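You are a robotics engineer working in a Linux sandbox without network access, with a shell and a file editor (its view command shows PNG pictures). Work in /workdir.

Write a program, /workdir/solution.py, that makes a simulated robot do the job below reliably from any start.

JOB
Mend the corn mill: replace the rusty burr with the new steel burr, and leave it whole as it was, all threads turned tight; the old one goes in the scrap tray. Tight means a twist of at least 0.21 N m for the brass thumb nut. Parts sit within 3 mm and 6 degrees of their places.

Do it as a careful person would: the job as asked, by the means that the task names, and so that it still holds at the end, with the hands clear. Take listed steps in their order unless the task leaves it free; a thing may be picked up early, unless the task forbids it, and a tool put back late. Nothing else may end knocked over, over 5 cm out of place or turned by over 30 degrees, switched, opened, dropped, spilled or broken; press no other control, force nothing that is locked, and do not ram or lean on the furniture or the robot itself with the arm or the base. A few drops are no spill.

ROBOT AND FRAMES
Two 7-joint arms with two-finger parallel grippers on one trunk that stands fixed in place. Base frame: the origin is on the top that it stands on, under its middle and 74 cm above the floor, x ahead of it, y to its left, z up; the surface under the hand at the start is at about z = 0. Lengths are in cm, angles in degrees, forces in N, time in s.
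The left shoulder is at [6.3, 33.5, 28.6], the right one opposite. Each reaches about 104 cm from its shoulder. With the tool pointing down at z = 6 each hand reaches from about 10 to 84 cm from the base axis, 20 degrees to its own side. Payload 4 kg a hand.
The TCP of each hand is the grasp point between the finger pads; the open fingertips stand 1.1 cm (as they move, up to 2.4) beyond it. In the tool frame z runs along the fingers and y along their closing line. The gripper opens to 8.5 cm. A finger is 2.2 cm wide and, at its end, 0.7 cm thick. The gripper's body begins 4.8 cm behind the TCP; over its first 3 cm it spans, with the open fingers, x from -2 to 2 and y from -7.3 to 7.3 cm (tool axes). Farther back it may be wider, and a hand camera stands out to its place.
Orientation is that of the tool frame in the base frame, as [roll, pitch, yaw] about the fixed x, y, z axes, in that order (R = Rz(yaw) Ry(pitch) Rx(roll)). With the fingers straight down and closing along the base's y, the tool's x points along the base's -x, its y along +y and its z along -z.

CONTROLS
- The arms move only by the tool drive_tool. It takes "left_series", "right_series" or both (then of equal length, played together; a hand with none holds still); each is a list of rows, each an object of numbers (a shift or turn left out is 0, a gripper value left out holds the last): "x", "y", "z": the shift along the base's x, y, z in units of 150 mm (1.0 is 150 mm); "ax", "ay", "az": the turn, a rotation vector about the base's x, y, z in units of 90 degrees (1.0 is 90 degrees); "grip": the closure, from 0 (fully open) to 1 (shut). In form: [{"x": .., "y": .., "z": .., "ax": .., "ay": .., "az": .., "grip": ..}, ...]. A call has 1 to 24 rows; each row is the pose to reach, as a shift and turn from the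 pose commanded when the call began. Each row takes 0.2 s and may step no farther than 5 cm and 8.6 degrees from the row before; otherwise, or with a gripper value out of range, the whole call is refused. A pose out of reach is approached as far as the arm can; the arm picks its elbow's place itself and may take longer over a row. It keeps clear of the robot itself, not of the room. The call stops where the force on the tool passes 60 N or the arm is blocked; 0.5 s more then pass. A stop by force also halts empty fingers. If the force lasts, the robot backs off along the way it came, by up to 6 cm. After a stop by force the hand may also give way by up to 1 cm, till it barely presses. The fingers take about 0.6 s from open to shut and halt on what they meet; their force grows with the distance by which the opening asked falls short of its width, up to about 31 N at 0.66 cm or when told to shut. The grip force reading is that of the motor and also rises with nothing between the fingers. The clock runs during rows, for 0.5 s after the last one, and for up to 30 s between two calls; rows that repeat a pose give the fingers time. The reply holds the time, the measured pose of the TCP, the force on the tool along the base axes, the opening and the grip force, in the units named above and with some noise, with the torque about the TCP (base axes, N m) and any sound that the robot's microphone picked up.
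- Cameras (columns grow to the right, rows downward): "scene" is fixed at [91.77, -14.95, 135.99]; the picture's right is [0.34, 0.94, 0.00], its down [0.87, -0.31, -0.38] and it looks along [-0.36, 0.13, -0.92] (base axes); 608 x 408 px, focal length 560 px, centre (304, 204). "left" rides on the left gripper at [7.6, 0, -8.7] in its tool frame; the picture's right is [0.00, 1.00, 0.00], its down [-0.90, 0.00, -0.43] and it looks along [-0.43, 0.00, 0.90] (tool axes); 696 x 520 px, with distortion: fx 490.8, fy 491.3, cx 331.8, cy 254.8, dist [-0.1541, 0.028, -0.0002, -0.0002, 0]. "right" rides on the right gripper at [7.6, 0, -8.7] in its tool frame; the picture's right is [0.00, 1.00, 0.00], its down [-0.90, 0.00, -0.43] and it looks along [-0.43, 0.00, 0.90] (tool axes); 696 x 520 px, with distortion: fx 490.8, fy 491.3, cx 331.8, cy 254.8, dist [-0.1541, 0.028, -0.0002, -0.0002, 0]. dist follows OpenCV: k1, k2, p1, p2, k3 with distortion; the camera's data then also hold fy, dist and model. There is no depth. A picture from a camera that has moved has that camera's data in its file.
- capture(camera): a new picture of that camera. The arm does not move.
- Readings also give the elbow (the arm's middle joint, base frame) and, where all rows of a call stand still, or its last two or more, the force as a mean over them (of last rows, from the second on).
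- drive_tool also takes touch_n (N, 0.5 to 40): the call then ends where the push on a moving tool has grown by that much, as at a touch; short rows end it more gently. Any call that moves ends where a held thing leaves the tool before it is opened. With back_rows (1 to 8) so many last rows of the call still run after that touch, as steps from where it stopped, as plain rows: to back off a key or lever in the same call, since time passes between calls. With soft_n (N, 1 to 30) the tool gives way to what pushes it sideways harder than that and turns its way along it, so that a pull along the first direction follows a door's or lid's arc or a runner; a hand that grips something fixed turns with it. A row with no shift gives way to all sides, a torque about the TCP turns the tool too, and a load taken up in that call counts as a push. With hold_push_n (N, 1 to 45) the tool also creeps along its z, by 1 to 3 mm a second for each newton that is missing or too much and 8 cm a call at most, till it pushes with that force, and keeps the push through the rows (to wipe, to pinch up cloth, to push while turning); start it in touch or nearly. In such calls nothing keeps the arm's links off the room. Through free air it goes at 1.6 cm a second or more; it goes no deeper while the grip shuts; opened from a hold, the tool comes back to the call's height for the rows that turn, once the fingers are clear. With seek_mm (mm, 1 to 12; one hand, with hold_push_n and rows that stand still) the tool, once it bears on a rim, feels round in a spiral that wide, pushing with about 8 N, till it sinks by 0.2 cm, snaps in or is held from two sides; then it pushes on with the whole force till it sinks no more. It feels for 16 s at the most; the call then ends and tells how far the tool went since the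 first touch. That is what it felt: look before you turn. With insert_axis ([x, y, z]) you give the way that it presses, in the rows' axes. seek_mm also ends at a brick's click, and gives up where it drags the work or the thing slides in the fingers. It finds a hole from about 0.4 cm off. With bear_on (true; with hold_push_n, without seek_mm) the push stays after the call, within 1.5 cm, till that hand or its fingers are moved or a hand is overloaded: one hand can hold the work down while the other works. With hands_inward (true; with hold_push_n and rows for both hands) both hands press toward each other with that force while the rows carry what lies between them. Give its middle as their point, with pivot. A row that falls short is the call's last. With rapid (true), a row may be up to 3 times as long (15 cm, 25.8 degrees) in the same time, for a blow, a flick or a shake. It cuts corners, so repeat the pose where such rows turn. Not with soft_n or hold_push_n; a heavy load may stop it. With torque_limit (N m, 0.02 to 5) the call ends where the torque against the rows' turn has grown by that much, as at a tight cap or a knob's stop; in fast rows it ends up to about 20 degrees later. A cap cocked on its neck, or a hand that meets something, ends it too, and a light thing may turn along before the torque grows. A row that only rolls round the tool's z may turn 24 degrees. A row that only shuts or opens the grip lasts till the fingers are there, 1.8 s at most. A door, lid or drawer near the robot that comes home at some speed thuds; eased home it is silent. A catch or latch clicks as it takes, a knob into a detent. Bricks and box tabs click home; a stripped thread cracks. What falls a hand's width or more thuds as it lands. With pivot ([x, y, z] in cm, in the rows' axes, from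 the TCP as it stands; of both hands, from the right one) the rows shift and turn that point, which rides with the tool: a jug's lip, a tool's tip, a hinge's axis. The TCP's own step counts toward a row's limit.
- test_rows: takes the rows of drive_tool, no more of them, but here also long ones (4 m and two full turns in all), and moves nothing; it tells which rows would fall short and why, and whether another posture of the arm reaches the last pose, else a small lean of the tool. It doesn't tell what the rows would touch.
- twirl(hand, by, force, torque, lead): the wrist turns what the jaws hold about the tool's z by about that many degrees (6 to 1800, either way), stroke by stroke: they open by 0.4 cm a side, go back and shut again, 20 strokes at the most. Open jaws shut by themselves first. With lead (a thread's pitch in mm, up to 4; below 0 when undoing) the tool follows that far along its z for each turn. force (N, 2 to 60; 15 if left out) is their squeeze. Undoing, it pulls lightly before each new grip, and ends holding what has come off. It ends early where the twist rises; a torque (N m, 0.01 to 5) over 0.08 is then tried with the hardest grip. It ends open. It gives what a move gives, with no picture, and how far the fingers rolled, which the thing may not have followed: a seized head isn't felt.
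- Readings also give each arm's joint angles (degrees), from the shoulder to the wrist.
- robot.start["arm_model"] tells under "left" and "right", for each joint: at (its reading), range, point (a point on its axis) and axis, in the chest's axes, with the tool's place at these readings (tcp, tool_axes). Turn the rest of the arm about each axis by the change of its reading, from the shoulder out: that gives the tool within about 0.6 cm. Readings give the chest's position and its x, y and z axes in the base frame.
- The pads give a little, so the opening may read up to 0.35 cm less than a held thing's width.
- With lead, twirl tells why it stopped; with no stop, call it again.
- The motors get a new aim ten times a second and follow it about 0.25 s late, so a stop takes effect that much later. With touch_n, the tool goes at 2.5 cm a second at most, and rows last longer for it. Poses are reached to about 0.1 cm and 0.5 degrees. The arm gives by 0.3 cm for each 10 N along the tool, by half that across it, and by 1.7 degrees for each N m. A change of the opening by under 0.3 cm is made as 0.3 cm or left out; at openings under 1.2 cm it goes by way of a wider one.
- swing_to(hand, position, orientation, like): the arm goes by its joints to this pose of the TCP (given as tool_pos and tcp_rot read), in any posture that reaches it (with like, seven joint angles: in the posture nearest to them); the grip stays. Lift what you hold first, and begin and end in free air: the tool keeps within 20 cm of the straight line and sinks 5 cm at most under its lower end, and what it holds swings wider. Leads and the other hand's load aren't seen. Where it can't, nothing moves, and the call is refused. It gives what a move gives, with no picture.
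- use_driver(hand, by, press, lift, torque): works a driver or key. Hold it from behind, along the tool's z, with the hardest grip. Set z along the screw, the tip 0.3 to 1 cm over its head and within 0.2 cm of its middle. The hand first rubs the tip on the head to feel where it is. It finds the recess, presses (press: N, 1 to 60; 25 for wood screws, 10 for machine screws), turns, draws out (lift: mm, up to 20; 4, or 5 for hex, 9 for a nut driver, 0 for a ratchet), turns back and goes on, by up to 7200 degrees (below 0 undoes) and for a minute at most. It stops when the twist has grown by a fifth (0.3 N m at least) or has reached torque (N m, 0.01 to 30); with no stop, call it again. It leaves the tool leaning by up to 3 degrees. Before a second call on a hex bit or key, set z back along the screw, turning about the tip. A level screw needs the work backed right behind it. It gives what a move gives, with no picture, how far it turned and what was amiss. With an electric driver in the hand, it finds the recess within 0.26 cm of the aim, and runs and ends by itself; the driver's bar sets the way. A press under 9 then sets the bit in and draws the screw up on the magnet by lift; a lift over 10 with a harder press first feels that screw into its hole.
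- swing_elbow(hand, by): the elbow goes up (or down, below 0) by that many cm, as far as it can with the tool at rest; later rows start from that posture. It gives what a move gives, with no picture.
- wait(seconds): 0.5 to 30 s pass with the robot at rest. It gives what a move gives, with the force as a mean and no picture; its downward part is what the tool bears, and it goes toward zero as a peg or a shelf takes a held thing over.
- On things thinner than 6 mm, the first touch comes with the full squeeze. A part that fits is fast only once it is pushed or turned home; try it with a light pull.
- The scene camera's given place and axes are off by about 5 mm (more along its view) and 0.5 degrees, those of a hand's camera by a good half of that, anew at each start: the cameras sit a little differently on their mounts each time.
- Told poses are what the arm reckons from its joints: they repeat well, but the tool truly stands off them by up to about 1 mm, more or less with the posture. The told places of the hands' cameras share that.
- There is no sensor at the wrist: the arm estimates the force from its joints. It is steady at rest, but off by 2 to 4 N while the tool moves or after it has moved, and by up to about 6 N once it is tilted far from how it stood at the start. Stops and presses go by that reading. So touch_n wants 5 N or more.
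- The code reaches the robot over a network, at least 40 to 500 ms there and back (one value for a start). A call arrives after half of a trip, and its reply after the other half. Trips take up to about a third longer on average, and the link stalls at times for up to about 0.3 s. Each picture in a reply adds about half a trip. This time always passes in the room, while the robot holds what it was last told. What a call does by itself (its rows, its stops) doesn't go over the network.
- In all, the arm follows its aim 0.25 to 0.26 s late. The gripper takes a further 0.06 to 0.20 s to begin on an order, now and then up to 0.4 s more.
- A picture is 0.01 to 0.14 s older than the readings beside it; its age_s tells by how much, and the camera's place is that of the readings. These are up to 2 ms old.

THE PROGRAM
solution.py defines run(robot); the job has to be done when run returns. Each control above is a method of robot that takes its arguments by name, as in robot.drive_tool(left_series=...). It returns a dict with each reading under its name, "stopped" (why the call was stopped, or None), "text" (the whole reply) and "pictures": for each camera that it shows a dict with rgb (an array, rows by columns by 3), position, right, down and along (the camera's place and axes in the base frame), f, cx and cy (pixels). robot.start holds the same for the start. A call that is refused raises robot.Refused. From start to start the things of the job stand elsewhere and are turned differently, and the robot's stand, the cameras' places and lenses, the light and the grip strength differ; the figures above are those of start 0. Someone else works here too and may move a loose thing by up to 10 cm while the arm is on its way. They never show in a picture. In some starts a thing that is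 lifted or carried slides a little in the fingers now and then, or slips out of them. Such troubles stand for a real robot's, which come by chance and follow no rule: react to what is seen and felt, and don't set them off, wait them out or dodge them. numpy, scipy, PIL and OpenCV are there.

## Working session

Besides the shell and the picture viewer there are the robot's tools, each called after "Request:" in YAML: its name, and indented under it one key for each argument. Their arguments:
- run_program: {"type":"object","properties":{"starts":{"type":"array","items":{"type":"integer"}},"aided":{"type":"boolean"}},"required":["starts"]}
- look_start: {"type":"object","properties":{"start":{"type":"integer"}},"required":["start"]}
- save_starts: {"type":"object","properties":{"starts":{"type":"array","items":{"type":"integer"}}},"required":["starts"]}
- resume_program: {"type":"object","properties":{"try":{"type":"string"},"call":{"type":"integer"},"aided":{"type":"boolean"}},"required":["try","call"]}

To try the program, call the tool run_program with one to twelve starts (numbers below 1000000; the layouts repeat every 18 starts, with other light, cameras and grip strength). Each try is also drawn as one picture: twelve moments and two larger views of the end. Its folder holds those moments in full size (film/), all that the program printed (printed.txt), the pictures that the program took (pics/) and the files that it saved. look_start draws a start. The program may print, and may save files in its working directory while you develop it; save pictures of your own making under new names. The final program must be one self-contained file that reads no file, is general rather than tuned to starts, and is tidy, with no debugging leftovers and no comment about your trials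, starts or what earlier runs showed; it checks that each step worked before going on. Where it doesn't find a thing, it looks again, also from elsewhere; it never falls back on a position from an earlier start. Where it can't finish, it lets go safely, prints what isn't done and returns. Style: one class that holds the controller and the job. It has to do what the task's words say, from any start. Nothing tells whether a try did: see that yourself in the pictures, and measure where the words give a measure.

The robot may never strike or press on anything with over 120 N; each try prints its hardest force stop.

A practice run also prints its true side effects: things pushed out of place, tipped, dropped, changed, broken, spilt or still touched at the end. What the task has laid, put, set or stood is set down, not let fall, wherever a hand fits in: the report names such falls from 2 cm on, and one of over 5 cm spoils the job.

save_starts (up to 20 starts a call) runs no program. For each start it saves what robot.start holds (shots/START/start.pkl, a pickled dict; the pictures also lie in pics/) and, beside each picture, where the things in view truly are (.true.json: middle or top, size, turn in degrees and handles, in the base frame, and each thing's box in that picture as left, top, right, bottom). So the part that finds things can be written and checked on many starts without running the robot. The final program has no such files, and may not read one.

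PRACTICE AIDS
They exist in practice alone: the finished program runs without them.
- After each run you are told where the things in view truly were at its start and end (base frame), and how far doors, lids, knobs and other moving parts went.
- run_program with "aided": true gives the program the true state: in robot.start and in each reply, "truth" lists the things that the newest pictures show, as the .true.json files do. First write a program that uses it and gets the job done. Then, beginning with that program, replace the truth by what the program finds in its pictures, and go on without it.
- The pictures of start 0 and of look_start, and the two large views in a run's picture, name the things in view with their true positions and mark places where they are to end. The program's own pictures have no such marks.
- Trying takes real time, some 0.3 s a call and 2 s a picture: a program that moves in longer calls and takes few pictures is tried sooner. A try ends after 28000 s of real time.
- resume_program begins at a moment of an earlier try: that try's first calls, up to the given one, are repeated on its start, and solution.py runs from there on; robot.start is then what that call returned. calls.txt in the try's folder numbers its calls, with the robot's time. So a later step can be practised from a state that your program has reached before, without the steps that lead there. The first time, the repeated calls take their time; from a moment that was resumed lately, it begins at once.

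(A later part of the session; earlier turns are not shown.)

View /workdir/view/a.png

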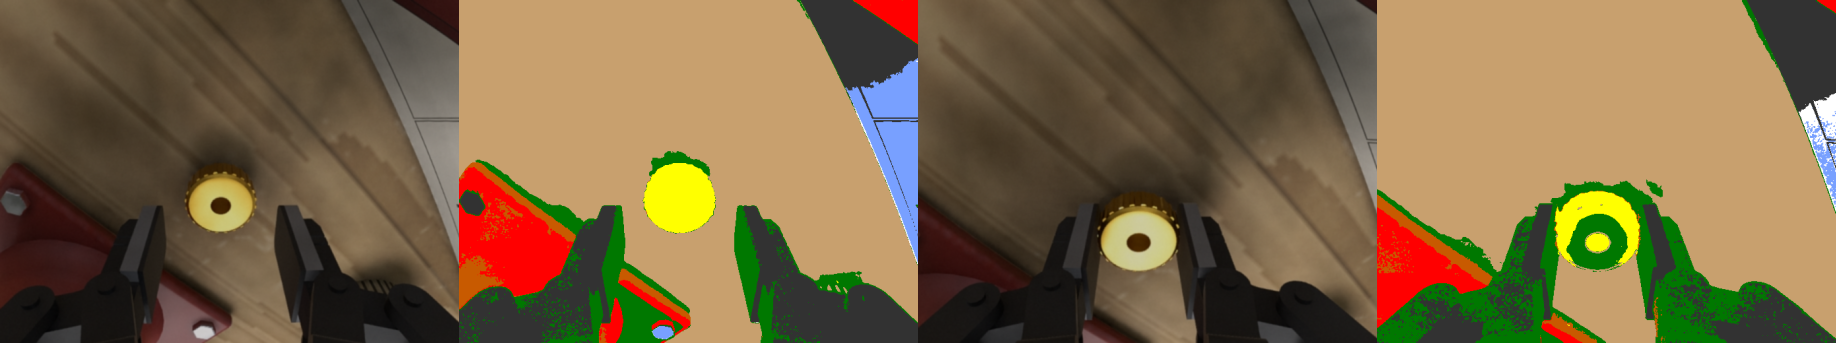

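```bash
cd /workdir && wc -l src/*.py && cat src/a_vision.py
```

```text
  485 src/a_vision.py
 1008 src/b_job.py
 1493 total
"""Mend the corn mill: take it apart, change the burr, and build it up again.

Lengths are in cm and angles in degrees. A part's origin is the middle of its bore at its underside.
A tool pose is [x, y, z, azimuth, lean, roll]: the azimuth is the bearing of the camera's side of the
hand, and a lean tips the fingers toward that bearing.
"""
from types import SimpleNamespace

import cv2
import numpy as np
from scipy.spatial.transform import Rotation

AHEAD, LEFT, UP = np.eye(3)
WOOD, STEEL, IRON, BRASS, RED, RUST, PAPER, HIDDEN = (1 << k for k in range(8))
TABLE_COLOUR = np.array([0.17, 0.325])      # redness and yellowness: the logarithms of red to green and green to blue


# ---------------------------------------------------------------- geometry

def unit(azimuth):
    return np.array([np.cos(np.radians(azimuth)), np.sin(np.radians(azimuth)), 0.0])


def bearing(v):
    return np.degrees(np.arctan2(v[1], v[0]))


def wrap(angle, period=360.0):
    return (angle + period / 2) % period - period / 2


def turn(vector):
    return Rotation.from_rotvec(vector, degrees=True).as_matrix()


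def place_of(p, R):
    """A thing's place; its yaw is told by an axis that lies about level."""
    yaw = bearing(R[:, 0]) if abs(R[2, 0]) < 0.6 else bearing(R[:, 1]) - 90
    return SimpleNamespace(p=np.array(p, float), R=R, yaw=yaw, tilt=np.degrees(np.arccos(np.clip(R[2, 2], -1, 1))))


def placing(p, yaw=0.0):
    """An upright thing's place."""
    return SimpleNamespace(p=np.array(p, float), R=turn(yaw * UP), yaw=yaw, tilt=0.0)


def on_its_side(at):
    return 45 < at.tilt < 135


def spread_out(points, at):
    """Points of a thing in the base frame; further columns are kept."""
    points = np.array(points, float)
    points[:, :3] = points[:, :3] @ at.R.T + at.p
    return points


# ---------------------------------------------------------------- what the things look like
# An edge sample is [point, tangent, side it is seen from]; a patch is [point, colours, wanted or not].

WALL = None


def ring(radius, z, count=30, x=0.0, side=UP):
    """A circle on a face that looks to a side, or round a wall."""
    return np.array([[*(radius * unit(a) + [x, 0, z]), *unit(a + 90), *(unit(a) if side is WALL else side)]
                     for a in np.arange(count) * 360 / count])


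def line(a, b, count, side=UP):
    a, b = np.array(a, float), np.array(b, float)
    return np.array([[*(a + (b - a) * (k + 0.5) / count), *((b - a) / np.linalg.norm(b - a)), *side]
                     for k in range(count)])


def repeated(edges, times, first=0.0):
    return np.vstack([(edges.reshape(-1, 3) @ turn((first + k * 360 / times) * UP).T).reshape(-1, 9)
                      for k in range(times)])


def shifted(samples, x=0.0, y=0.0, z=0.0):
    return samples + np.pad([x, y, z], (0, samples.shape[1] - 3))


def hexagon(flats, z, count):
    return repeated(line((flats / 2, -flats / 4.2, z), (flats / 2, flats / 4.2, z), count), 6)


def stripe(start, end, width, z, count, y=0.0):
    return np.vstack([line((start, y + s, z), (end, y + s, z), count) for s in (-width / 2, width / 2)])


def oblong(x, y, z, corner):
    return repeated(np.vstack([line((x, corner - y, z), (x, y - corner, z), 12),
                               line((corner - x, y, z), (x - corner, y, z), 12)]), 2)


def on_leaflet(edges):
    """Edges drawn flat round the leaflet's middle, tipped up as that leans."""
    edges = (shifted(edges, y=14.85).reshape(-1, 3) @ turn(63 * AHEAD).T).reshape(-1, 9)
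    return np.hstack([edges[:, :6], np.tile(UP, (len(edges), 1))])


def patches(samples, colours, wanted=True):
    return np.array([[*s[:3], colours, wanted] for s in samples])


def shape(edges, colours, size, period, share=0.5):
    """A thing as it stands; a fit needs a share of its patches, and enough edge samples, in view for a full score."""
    edges = np.vstack(edges)
    return SimpleNamespace(edges=edges, patches=np.vstack(colours), size=size, period=period, share=share,
                           enough=0.8 * share * len(edges), rest=placing((0, 0, 0)))


def burr_shape(colour, face):
    return shape([ring(2.8, 2.2, 48), hexagon(1.68, 2.2, 6), repeated(stripe(1.5, 2.5, 0.14, 2.2, 2, 0.4), 18)],
                 [patches(ring(1.25, 2.2, 6), face), patches(ring(2.25, 2.2, 18), face),
                  patches(ring(3.9, 0.0, 12), colour, False)], 2.8, 60)


NUT_EDGES = [ring(1.35, 1.8), ring(0.42, 1.8), ring(1.49, 0.7, side=WALL)]
ARM_EDGES = [stripe(1.8, 8.5, 1.54, 0.73, 14), ring(0.91, 5.24, 14, x=10)]
SPOKE_EDGES = [stripe(1.4, 3.5, 0.4, 3.42, 6), line((3.6, -0.15, 3.42), (3.6, 0.15, 3.42), 3),
               *(line((1.8, 0.2 * s, 2.85), (3.2, 0.2 * s, 2.85), 4, (0, s, 0)) for s in (-1, 1))]
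FUNNEL_EDGES = [ring(6.19, 5.85), ring(6.19, 5.28, side=WALL), ring(5.78, 5.85), ring(3.33, 3.05),
                repeated(np.vstack(SPOKE_EDGES), 3, 30)]
PLATE_EDGES = [oblong(7.47, 5.98, 0.68, 0.6)] + [shifted(hexagon(1.17, 1.36, 1), x, y)
                                                  for x in (-6.2, 6.2) for y in (-4.7, 4.7)]
DRAWINGS = [(-14.8, 3.4), (-2.5, -10.5), (-2.5, -9.3), (5.2, 2), (15.2, 2), (11.4, -12.2)]      # the leaflet's red ones
SHAPES = {
    'nut': shape(NUT_EDGES, [patches(ring(0.9, 1.8, 8), BRASS), patches(ring(1.3, 1.2, 8), BRASS),
                             patches(ring(0.15, 1.8, 3), WOOD, False), patches(ring(2.5, 0.6, 10), BRASS, False)], 1.5, 0),
    'crank': shape([ring(1.4, 1.6), ring(1.4, 0.0, side=WALL), hexagon(1.06, 1.6, 5), *ARM_EDGES],
                   [patches(ring(1.0, 1.6, 8), IRON), patches(stripe(2, 8, 0.8, 0.7, 5), IRON),
                    patches(stripe(2.5, 8, 3.2, 0.7, 4), IRON, False),
                    patches(ring(0.6, 4.5, 4, x=10), WOOD | RUST)], 6.0, 360),
    'hopper': shape([*FUNNEL_EDGES, ring(1.3, 7.7, 24), ring(0.74, 7.7, 24)],
                    [patches(ring(4.4, 4.3, 12), STEEL), patches(ring(5.6, 5.6, 16), STEEL),
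                     patches(ring(7.2, 5.5, 16), STEEL, False)], 4.0, 120),
    'steel burr': burr_shape(STEEL, STEEL | IRON),
    'rusty burr': burr_shape(RUST, RUST),
    'tray': shape([oblong(6.43, 5.48, 2.35, 1.2)],
                  [patches(oblong(5.3, 4.3, 1.0, 0)[::2], STEEL | RUST), patches(ring(2.5, 0.4, 6), STEEL | RUST),
                   patches(oblong(7.6, 6.6, 1.5, 0)[::2], STEEL, False)], 6.0, 180),
    'bare mill': shape([*PLATE_EDGES, ring(4.59, 6.9), ring(3.98, 6.9), ring(0.3, 17.4, 16)],
                       [patches(ring(4.3, 6.9, 12), RED), patches(stripe(-7, 7, 7, 0.8, 2), RED)], 6.0, 180),
    'mill': shape([*PLATE_EDGES, shifted(np.vstack(FUNNEL_EDGES), z=6.2), shifted(np.vstack(ARM_EDGES), z=14),
                   shifted(np.vstack(NUT_EDGES), z=15.6)],
                  [patches(ring(5.2, 11.3, 16), STEEL), patches(ring(0.9, 17.4, 6), BRASS),
                   patches(stripe(2.5, 8.5, 0.6, 14.7, 4), IRON), patches(oblong(6.8, 5.3, 0.8, 1.5)[::4], RED),
                   patches(oblong(9.5, 8, 0, 0)[::6], RED, False)], 6.0, 360),
    'leaflet': shape([on_leaflet(oblong(21, 14.85, 0, 0))],
                     [patches(on_leaflet(oblong(20, 13.9, 0, 0)[::2]), PAPER | STEEL | BRASS),
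                      patches(on_leaflet(oblong(19, 12.5, 0, 0)[::4]), PAPER | STEEL | BRASS | IRON | RED),
                      patches(on_leaflet(oblong(22.5, 16.4, 0, 0)[::3]), WOOD),
                      *(patches(on_leaflet(shifted(ring(0.9, 0, 5), *xy)), PAPER | STEEL | WOOD, False) for xy in DRAWINGS)],
                     15.0, 360, share=0.9),
}


def outline(profile, side, count, x=0.0):
    """The outline of a turned wall, given as pairs of radius and height, seen from one side."""
    return np.vstack([shifted(line(r * across + z * UP, r2 * across + z2 * UP, count, side), x)
                      for (r, z), (r2, z2) in zip(profile, profile[1:]) for across in np.cross([side, -side], UP)])


def turned(profile, count):
    """The edges of a turned wall that has tipped ahead."""
    return np.vstack([outline(profile, -AHEAD, count), *(ring(r, z, side=WALL) for r, z in profile)])


def underside(*circles):
    return np.vstack([ring(r, z, side=-UP) for r, z in circles])


def fallen(tilt, height, edges, colours, size, period=360, enough=0.8):
    """A thing that has fallen over by a tilt (a rotation vector), which leaves its origin at a height."""
    edges, R = np.vstack(edges), turn(tilt)
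    points = edges[:, :3] @ R.T
    round_it = np.array([points[np.argmax(points @ unit(a))] + 1.3 * unit(a) for a in range(0, 360, 30)]) @ R
    thing = shape([edges], [*colours, patches(round_it, colours[0][0, 3], False)], size, period)
    thing.enough, thing.rest = enough * (edges[:, 6:] @ R[2] > 0.5).sum(), place_of(height * UP, R)
    return thing


def lying_crank(side):
    knob = outline([(0.8, 0.8), (1.25, 2.2), (1.4, 3.6), (0.91, 5.24)], side * LEFT, 4, x=10)
    hub = [ring(1.4, 1.6), underside((1.4, 0)), ring(1.4, 0, side=WALL), ring(1.4, 1.6, side=WALL)]
    arm = [line((1.8, 0.77 * side, z), (8.5, 0.77 * side, z), 14, side * LEFT) for z in (0, 0.73)]
    colours = [patches(stripe(2, 9, 0.8, 0.36, 6), IRON), patches(ring(1.0, 0.8, 8), IRON),
               patches(outline([(0.7, 1.2), (1.0, 4.0)], LEFT, 3, x=10), RUST),
               *(patches(stripe(2.5, 7.5, 0, z, 3), IRON | STEEL, False) for z in (-1.2, 1.9))]
    return fallen(82 * side * AHEAD, 1.3, [knob, *hub, *arm], colours, 6.0)


def lying_burr(colour):
    return fallen(90 * LEFT, 2.8, [turned([(2.8, 0), (2.8, 2.2)], 6), SHAPES['steel burr'].edges, underside((2.8, 0))],
                  [patches(ring(2.1, 1.1, 12), colour)], 2.8)


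NUT_COLOURS = [patches(ring(1.15, 1.2, 8), BRASS), patches(ring(0.7, 0.3, 6), BRASS)]
FALLEN = {
    'nut': [fallen(90 * LEFT, 1.5, [turned([(1.0, 0), (1.0, 0.5), (1.5, 0.75), (1.5, 1.7)], 3), *NUT_EDGES[:2],
                                    underside((0.42, 0), (1.0, 0))], NUT_COLOURS, 1.5),
            fallen(180 * LEFT, 1.8, [underside((0.42, 0), (1.0, 0), (1.5, 0.75))], NUT_COLOURS, 1.5, 0)],
    'crank': [lying_crank(1), lying_crank(-1)],
    'hopper': [fallen(68 * LEFT, 3.55, [*(ring(r, z, 48, side=WALL)[17:32] for r, z in ((3.78, 0), (3.78, 3.0), (5.9, 5.85))),
                                       ring(5.82, 5.9, 20), ring(0.74, 7.7, 12), outline([(1.3, 6.5), (1.3, 7.7)], -AHEAD, 5)],
                      [patches(stripe(-3.2, -2.4, w, z, 1), STEEL | IRON) for w in (1.5, 4.5) for z in (0.7, 2.0)]
                      + [patches(stripe(-0.8, 0.8, 1, 7, 2), STEEL | IRON), patches(stripe(3, 5, 4, 5.7, 1), STEEL | IRON)], 4.0),
               fallen(180 * LEFT, 7.5, [underside((3.78, 0), (3.36, 0), (1.3, 2.8), (0.76, 2.8), (6.2, 5.6))],
                      [patches(ring(r, z, 12), STEEL | IRON) for r, z in ((3.57, 0), (1.03, 2.8), (5.4, 4.8))], 8.0, 0)],
    'steel burr': [lying_burr(STEEL | IRON),
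                   fallen(180 * LEFT, 2.2, [ring(2.8, 0, 48, side=-UP), hexagon(1.68, 0, 6) * np.repeat([1, -1], [8, 1])],
                          [patches(ring(r, 0, 12), STEEL) for r in (1.4, 2.25)], 2.8, 60, enough=1.4)],
    'rusty burr': [lying_burr(RUST)],
}


# ---------------------------------------------------------------- pictures

def colour_cast(colours, light):
    """By how much a picture's wood is redder and yellower than the table's is."""
    cast = np.zeros(2)
    for leeway in (0.17, 0.12, 0.12):
        woody = (abs(colours - TABLE_COLOUR - cast).max(axis=2) < leeway) & (light > 90)
        if woody.mean() > 0.05:
            cast = np.average(colours[woody], axis=0, weights=light[woody] ** 4) - TABLE_COLOUR
    return cast


def colour_labels(image):
    """Colour flags for each pixel."""
    colours, light = -np.diff(np.log(image + 4)), image.max(axis=2)
    red_clipped = (image[..., 0] > 246) & (image[..., 1] < 250) & (colours[..., 1] > 0.17)
    colours[red_clipped, 0] = np.maximum(colours[red_clipped, 0], TABLE_COLOUR[0])
    redness, yellowness = np.moveaxis(colours - colour_cast(colours[::4, ::4], light[::4, ::4]), 2, 0)
    glare = (image[..., :2].min(axis=2) > 205) & (redness < 0.09)
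    wood = (abs(redness - 0.19) < 0.12) & (abs(yellowness - 0.37) < 0.15) & (light > 55)
    return (WOOD * wood
            + STEEL * ((redness < 0.08) & (redness + yellowness < 0.17) & (light > 55))
            + IRON * ((redness < 0.12) & (yellowness < 0.16) & (light < 110))
            + BRASS * ((yellowness > 0.6) | (yellowness - redness > 0.4) | glare)
            + RED * ((redness > 0.36) & (yellowness < 0.2))
            + RUST * ((redness > 0.3) & (abs(yellowness - 0.38) < 0.22))
            + PAPER * ((abs(redness - 0.03) < 0.08) & (abs(yellowness - 0.1) < 0.11) & (light > 95))).astype(np.uint8)


def view_of(picture):
    """A picture with its camera, its colour flags and its grain (the edges' direction, as a doubled angle)."""
    image = cv2.GaussianBlur(np.asarray(picture['rgb'], np.float32), (0, 0), 0.7)
    gx, gy = (cv2.Sobel(image, -1, k, 1 - k, scale=1 / 8) for k in (1, 0))
    xx, yy, xy = (cv2.GaussianBlur((a * b).sum(axis=2), (0, 0), 0.8) for a, b in ((gx, gx), (gy, gy), (gx, gy)))
    labels = colour_labels(image)
    bare = cv2.erode(labels & WOOD, np.ones((5, 5), np.uint8))
    axes = np.array([picture['right'], picture['down'], picture['along']]).T
    return SimpleNamespace(
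        image=image, labels=labels, grain=np.dstack([yy - xx, -2 * xy]) * ((1 - bare) / (xx + yy + 60))[..., None],
        p=np.array(picture['position'], float), R=Rotation.from_matrix(axes).as_matrix(),
        focal=np.array([picture['f'], picture.get('fy', picture['f'])]), centre=np.array([picture['cx'], picture['cy']]),
        dist=np.array(picture.get('dist', np.zeros(5)), float))


def remounted(view, change):
    """The view with its camera shifted and turned in its own axes."""
    return SimpleNamespace(**dict(vars(view), p=view.p + view.R @ change[:3], R=view.R @ turn(change[3:])))


def project(view, points):
    c = (points - view.p) @ view.R
    x, y = (c[..., k] / np.maximum(c[..., 2], 1e-3) for k in (0, 1))
    r = np.minimum(x * x + y * y, 1.5)
    k1, k2, p1, p2, k3 = view.dist
    g = 1 + r * (k1 + r * (k2 + r * k3))
    return np.stack([x * g + 2 * p1 * x * y + p2 * (r + 2 * x * x),
                     y * g + p1 * (r + 2 * y * y) + 2 * p2 * x * y], axis=-1) * view.focal + view.centre


def hide(view, points):
    """Flag the pixels that a convex body covers."""
    points = points[(points - view.p) @ view.R[:, 2] > 0.5 * np.linalg.norm(points - view.p, axis=1)]
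    if len(points):
        cv2.fillConvexPoly(view.labels, cv2.convexHull(np.round(project(view, points)).astype(np.int32)), HIDDEN)


def fingertip(opening):
    """How far the fingertips stand beyond the TCP."""
    return 2.35 - 1.2 * (opening / 8.5) ** 2.5


def hide_fingers(view, hand, opening):
    y, tip = opening / 2, fingertip(opening)
    for side in (-1, 1):
        for solid in ([(y, tip), (y + 0.9, tip), (y + 1.7, tip - 1.9), (y, tip - 3.8), (y + 1.7, tip - 3.8)],
                      [(y + 0.1, tip - 3.2), (y + 2.4, tip - 3.2), (7.3, -5.0), (y * 0.8, -5.5)]):
            hide(view, spread_out([(x, side * a, b) for a, b in solid for x in (-1.1, 1.2)], hand))


def top_only(view, bodies):
    """The view with some convex bodies hidden, and all that lies beyond the top."""
    wood = cv2.morphologyEx(view.labels & WOOD, cv2.MORPH_OPEN, np.ones((11, 11), np.uint8))
    if wood.any():
        cv2.fillConvexPoly(wood, cv2.convexHull(cv2.findNonZero(wood)), WOOD)
    view = SimpleNamespace(**dict(vars(view), labels=np.where(wood, view.labels, HIDDEN).astype(np.uint8)))
    for points in bodies:
        hide(view, points)
    return view


def without_glare(view):
    """The view with no white glare counted as brass."""
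    return SimpleNamespace(**dict(vars(view), labels=view.labels - (view.labels & BRASS) * (view.labels & (STEEL | PAPER) > 0)))


def labels_at(view, uv):
    height, width = view.labels.shape
    u, v = np.round(uv[..., 0]).astype(int), np.round(uv[..., 1]).astype(int)
    inside = (u > 1) & (u < width - 2) & (v > 1) & (v < height - 2)
    return np.where(inside, view.labels[v * inside, u * inside], HIDDEN)


def read_at(layer, uv):
    return cv2.remap(layer, np.clip(uv, -9, 9999).astype(np.float32), None, cv2.INTER_LINEAR)


def edges_in(view, edges, p, R):
    """Pixels, directions and visibility of a thing's edge samples, for one place or a stack of places."""
    points, tangents, sides = (edges[:, k:k + 3] @ np.swapaxes(R, -1, -2) for k in (0, 3, 6))
    points = points + p[..., None, :]
    uv = project(view, points)
    along = project(view, points + 0.02 * tangents) - uv
    sight = view.p - points
    seen = ((sight * sides).sum(axis=-1) > 0.15 * np.linalg.norm(sight, axis=-1)) & (labels_at(view, uv) != HIDDEN)
    return uv, along / (np.linalg.norm(along, axis=-1, keepdims=True) + 1e-12), seen


def along_grain(grain, along):
    return grain[..., 0] * (along[..., 0] ** 2 - along[..., 1] ** 2) + grain[..., 1] * 2 * along[..., 0] * along[..., 1]


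def colour_score(views, thing, p, R):
    """How well the colours agree at a stack of places; both the thing and its surroundings have to."""
    points = thing.patches[:, :3] @ np.swapaxes(R, -1, -2) + p[:, None]
    labels = np.array([labels_at(view, project(view, points)) for view in views])
    seen, wanted = labels != HIDDEN, thing.patches[:, 4] > 0
    agree = (((labels & thing.patches[:, 3].astype(int)) > 0) == wanted) & seen
    score = agree[..., wanted].sum(axis=(0, 2)) / np.maximum(seen[..., wanted].sum(axis=(0, 2)), thing.share * wanted.sum())
    return score * (1 - (seen & ~agree)[..., ~wanted].sum(axis=(0, 2)) / (seen[..., ~wanted].sum(axis=(0, 2)) + 4))


def edge_score(views, thing, p, R, blur):
    """How well the edges agree at a stack of places, with the pictures' edges smeared by blur cm."""
    total, count = 0.0, 0
    for view in views:
        pixels = max(0.5, blur * view.focal[0] / np.linalg.norm(p[0] - view.p))
        uv, along, seen = edges_in(view, thing.edges, p, R)
        grain = read_at(cv2.GaussianBlur(view.grain, (0, 0), pixels), uv)
        total += (along_grain(grain, along) * seen).sum(axis=1) * (1 + pixels / 3)
        count += seen.sum(axis=1)
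    return total / np.maximum(count, thing.enough)


def nearest_edges(view, edges, p, R, reach):
    """For each edge sample the picture's nearest edge within reach pixels: place, normal, weight, visibility."""
    uv, along, seen = edges_in(view, edges, p, R)
    normal = along[:, ::-1] * [1, -1]
    steps = np.arange(-reach - 1, reach + 1.01, 0.5)
    across = uv[:, None] + steps[:, None] * normal[:, None]
    profile = sum(read_at(view.image, across + k * along[:, None]) for k in (-1.5, 0, 1.5)) / 3
    slope = np.linalg.norm(profile[:, 2:] - profile[:, :-2], axis=2)
    before, here, after, steps = slope[:, :-2], slope[:, 1:-1], slope[:, 2:], steps[2:-2]
    grain = read_at(view.grain, across[:, 2:-2])
    parallel = along_grain(grain, along[:, None]) > 0.8 * np.linalg.norm(grain, axis=2)
    weight = ((here >= before) & (here > after) & parallel) * here ** 2 / (here ** 2 + 25)
    best = np.arange(len(uv)), np.argmax(weight * np.exp(-(steps / reach) ** 2), axis=1)
    fraction = np.clip(0.25 * (before - after)[best] / np.minimum((before - 2 * here + after)[best], -1e-6), -0.3, 0.3)
    return uv + (steps[best[1]] + fraction)[:, None] * normal, normal, weight[best] * seen, seen


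def displaced(guess, x, azimuth):
    """Places reached from a guess by shifts and turns, given along and across a bearing."""
    axes = turn(azimuth * UP)
    return guess.p + x[..., :3] @ axes.T, turn(x[..., 3:6] @ axes.T) @ guess.R


def refine(views, thing, guess, doubt, azimuth=0.0, first=(), mount_doubt=(0,) * 6, reaches=(5, 3, 2, 2)):
    """Fit a thing's place (and the camera's mount) to the pictures' edges; a doubt of 0 fixes that freedom."""
    doubt, x = np.array([*doubt, *mount_doubt], float), np.pad(np.array(first, float), (0, 12 - len(first)))
    free = np.flatnonzero(doubt)

    def state(x):
        return [remounted(view, x[6:]) for view in views], *displaced(guess, x, azimuth)

    def misses(x):
        cameras, p, R = state(x)
        points = thing.edges[:, :3] @ R.T + p
        return np.concatenate([((project(c, points) - m[0]) * m[1]).sum(axis=1) for c, m in zip(cameras, matches)])

    for reach in reaches:
        cameras, p, R = state(x)
        matches = [nearest_edges(camera, thing.edges, p, R, reach) for camera in cameras]
        weight, seen = (np.concatenate([m[k] for m in matches]) for k in (2, 3))
        miss, step = misses(x), np.zeros(len(free))
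        slope = np.array([misses(x + 0.001 * doubt[k] * np.eye(12)[k]) - miss for k in free]).T * 1000
        for _ in range(4):
            trust = 0.3 * weight / (1 + ((miss + slope @ step) / (0.4 * reach)) ** 2) ** 2
            step = -np.linalg.solve(slope.T @ (trust[:, None] * slope) + np.eye(len(free)),
                                    slope.T @ (trust * miss) + x[free] / doubt[free])
        x[free] += step * doubt[free]
    cameras, p, R = state(x)
    return SimpleNamespace(**vars(place_of(p, R)), x=x,
                           edges=(weight / (1 + (misses(x) / 1.2) ** 4)).sum() / max(seen.sum(), thing.enough),
                           colours=colour_score(cameras, thing, p[None], R[None])[0])


def search(views, thing, guess, bounds, azimuth=0.0):
    """The best place of a thing within bounds of a guess: by colour first, then by ever sharper edges."""
    random = np.random.default_rng(0)
    bounds = np.array([*bounds[:5], min(bounds[5], thing.period / 2)], float)
    scale = np.array([1, 1, 1] + [57.3 / thing.size] * 3)
    step = min(bounds[0] / 2, max(0.6, thing.size / 7))
    count = int(np.clip(np.prod(np.maximum(1.5 * bounds / scale / step, 1)), 1000, 60000))
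    x = random.uniform(-1, 1, (count, 6)) * bounds * (np.arange(count) > 0)[:, None]
    x = x[np.argsort(-colour_score(views, thing, *displaced(guess, x, azimuth)))[:1000], None]
    for keep in (64, 32, 16, 10, 6, 4, 3, 3):
        p, R = displaced(guess, x.reshape(-1, 6), azimuth)
        score = (colour_score(views, thing, p, R) + edge_score(views, thing, p, R, 0.6 * step)).reshape(len(x), -1)
        order = np.argsort(-score.max(axis=1))[:keep]
        parents = x[order, score.argmax(axis=1)[order]]
        noise = random.normal(size=(keep, 640 // keep, 6)) * np.minimum(step * scale, bounds / 2)
        noise[:, 0] = 0
        x, step = np.clip(parents[:, None] + noise, -bounds, bounds), 0.65 * step
    fits = [refine(views, thing, guess, bounds / 2, azimuth, first, reaches=(8, 5, 3, 2, 2)) for first in parents]
    best = max(fits, key=merit)
    spun = np.array([[*best.x[:5], yaw] for yaw in np.arange(-bounds[5], bounds[5] + 1)])
    first = spun[np.argmax(edge_score(views, thing, *displaced(guess, spun, azimuth), 0.03))]
    return max(best, refine(views, thing, guess, bounds / 2, azimuth, first), key=merit)


def survey(views, thing, guess):
    """Fit a standing thing and the camera's mount to views from several sides, beginning with each view's own fit."""
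    places = np.concatenate([search([view], thing, guess, [2.5, 2.5, 0, 0, 0, 5]).p[:2] for view in views])
    slopes = np.vstack([np.hstack([np.eye(2), -view.R[:2, :2]]) for view in views])
    x, y, *shift = np.linalg.lstsq(slopes, places, rcond=None)[0]
    return refine(views, thing, placing((x, y, 0), guess.yaw), [0.5, 0.5, 0.1, 0, 0, 2], first=[0] * 6 + shift,
                  mount_doubt=[0.25] * 6, reaches=(12, 10, 8, 6, 4, 3, 2, 2))


def merit(fit):
    return fit.edges + 0.3 * fit.colours


def plausible(fit):
    return fit.edges > 0.38 and fit.colours > 0.4


def lie_of(name, at):
    """The shape that goes with the way in which a thing lies."""
    return min((SHAPES[name], *FALLEN.get(name, ())), key=lambda thing: np.linalg.norm(thing.rest.R[2] - at.R[2]))


def best_lie(view, name, p, reach, floor_under):
    """The best fit of a part that has fallen near a place, over all the ways in which it can come to lie or lean."""
    fits = []
    for thing in (SHAPES[name], *FALLEN[name]):
        start = place_of([*p[:2], thing.rest.p[2] + floor_under(p)], thing.rest.R)
        fit = search([view], thing, start, [reach, reach, 0, 0, 0, 180])
        fit.p[2] = thing.rest.p[2] + floor_under(fit.p)
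        fit = search([view], thing, fit, [1.5 * thing.size, 1.5 * thing.size, 0, 0, 0, 180])
        for rise in (thing.size / 4, 0):
            leaning = search([view], thing, fit, [1.5, 1.5, rise, 20, 20, 10])
            if leaning.p[2] > thing.rest.p[2] - 0.2:
                break
        fits.append(leaning if merit(leaning) > merit(fit) + 0.1 else fit)
    return max(fits, key=lambda fit: merit(fit) * min(fit.colours, 0.7))


def nut_in(views, hopper):
    """How a nut that lies anyhow in the hopper fits some views; that goes by its colour alone."""
    grid = np.mgrid[-4.4:4.5:0.2, -4.4:4.5:0.2, 4.4:5].reshape(3, -1).T
    grid = grid[np.hypot(*grid.T[:2]) < 4.4] + hopper.p
    brass = np.any([labels_at(without_glare(view), project(view, grid)) & BRASS for view in views], axis=0)
    covered = (np.linalg.norm(grid[:, None] - grid[brass], axis=2) < 1.8).sum(axis=1)
    middle = grid[covered == covered.max()].mean(axis=0)
    return SimpleNamespace(**vars(placing(middle - 0.9 * UP)), edges=1.0, colours=covered.max() / 75)
```

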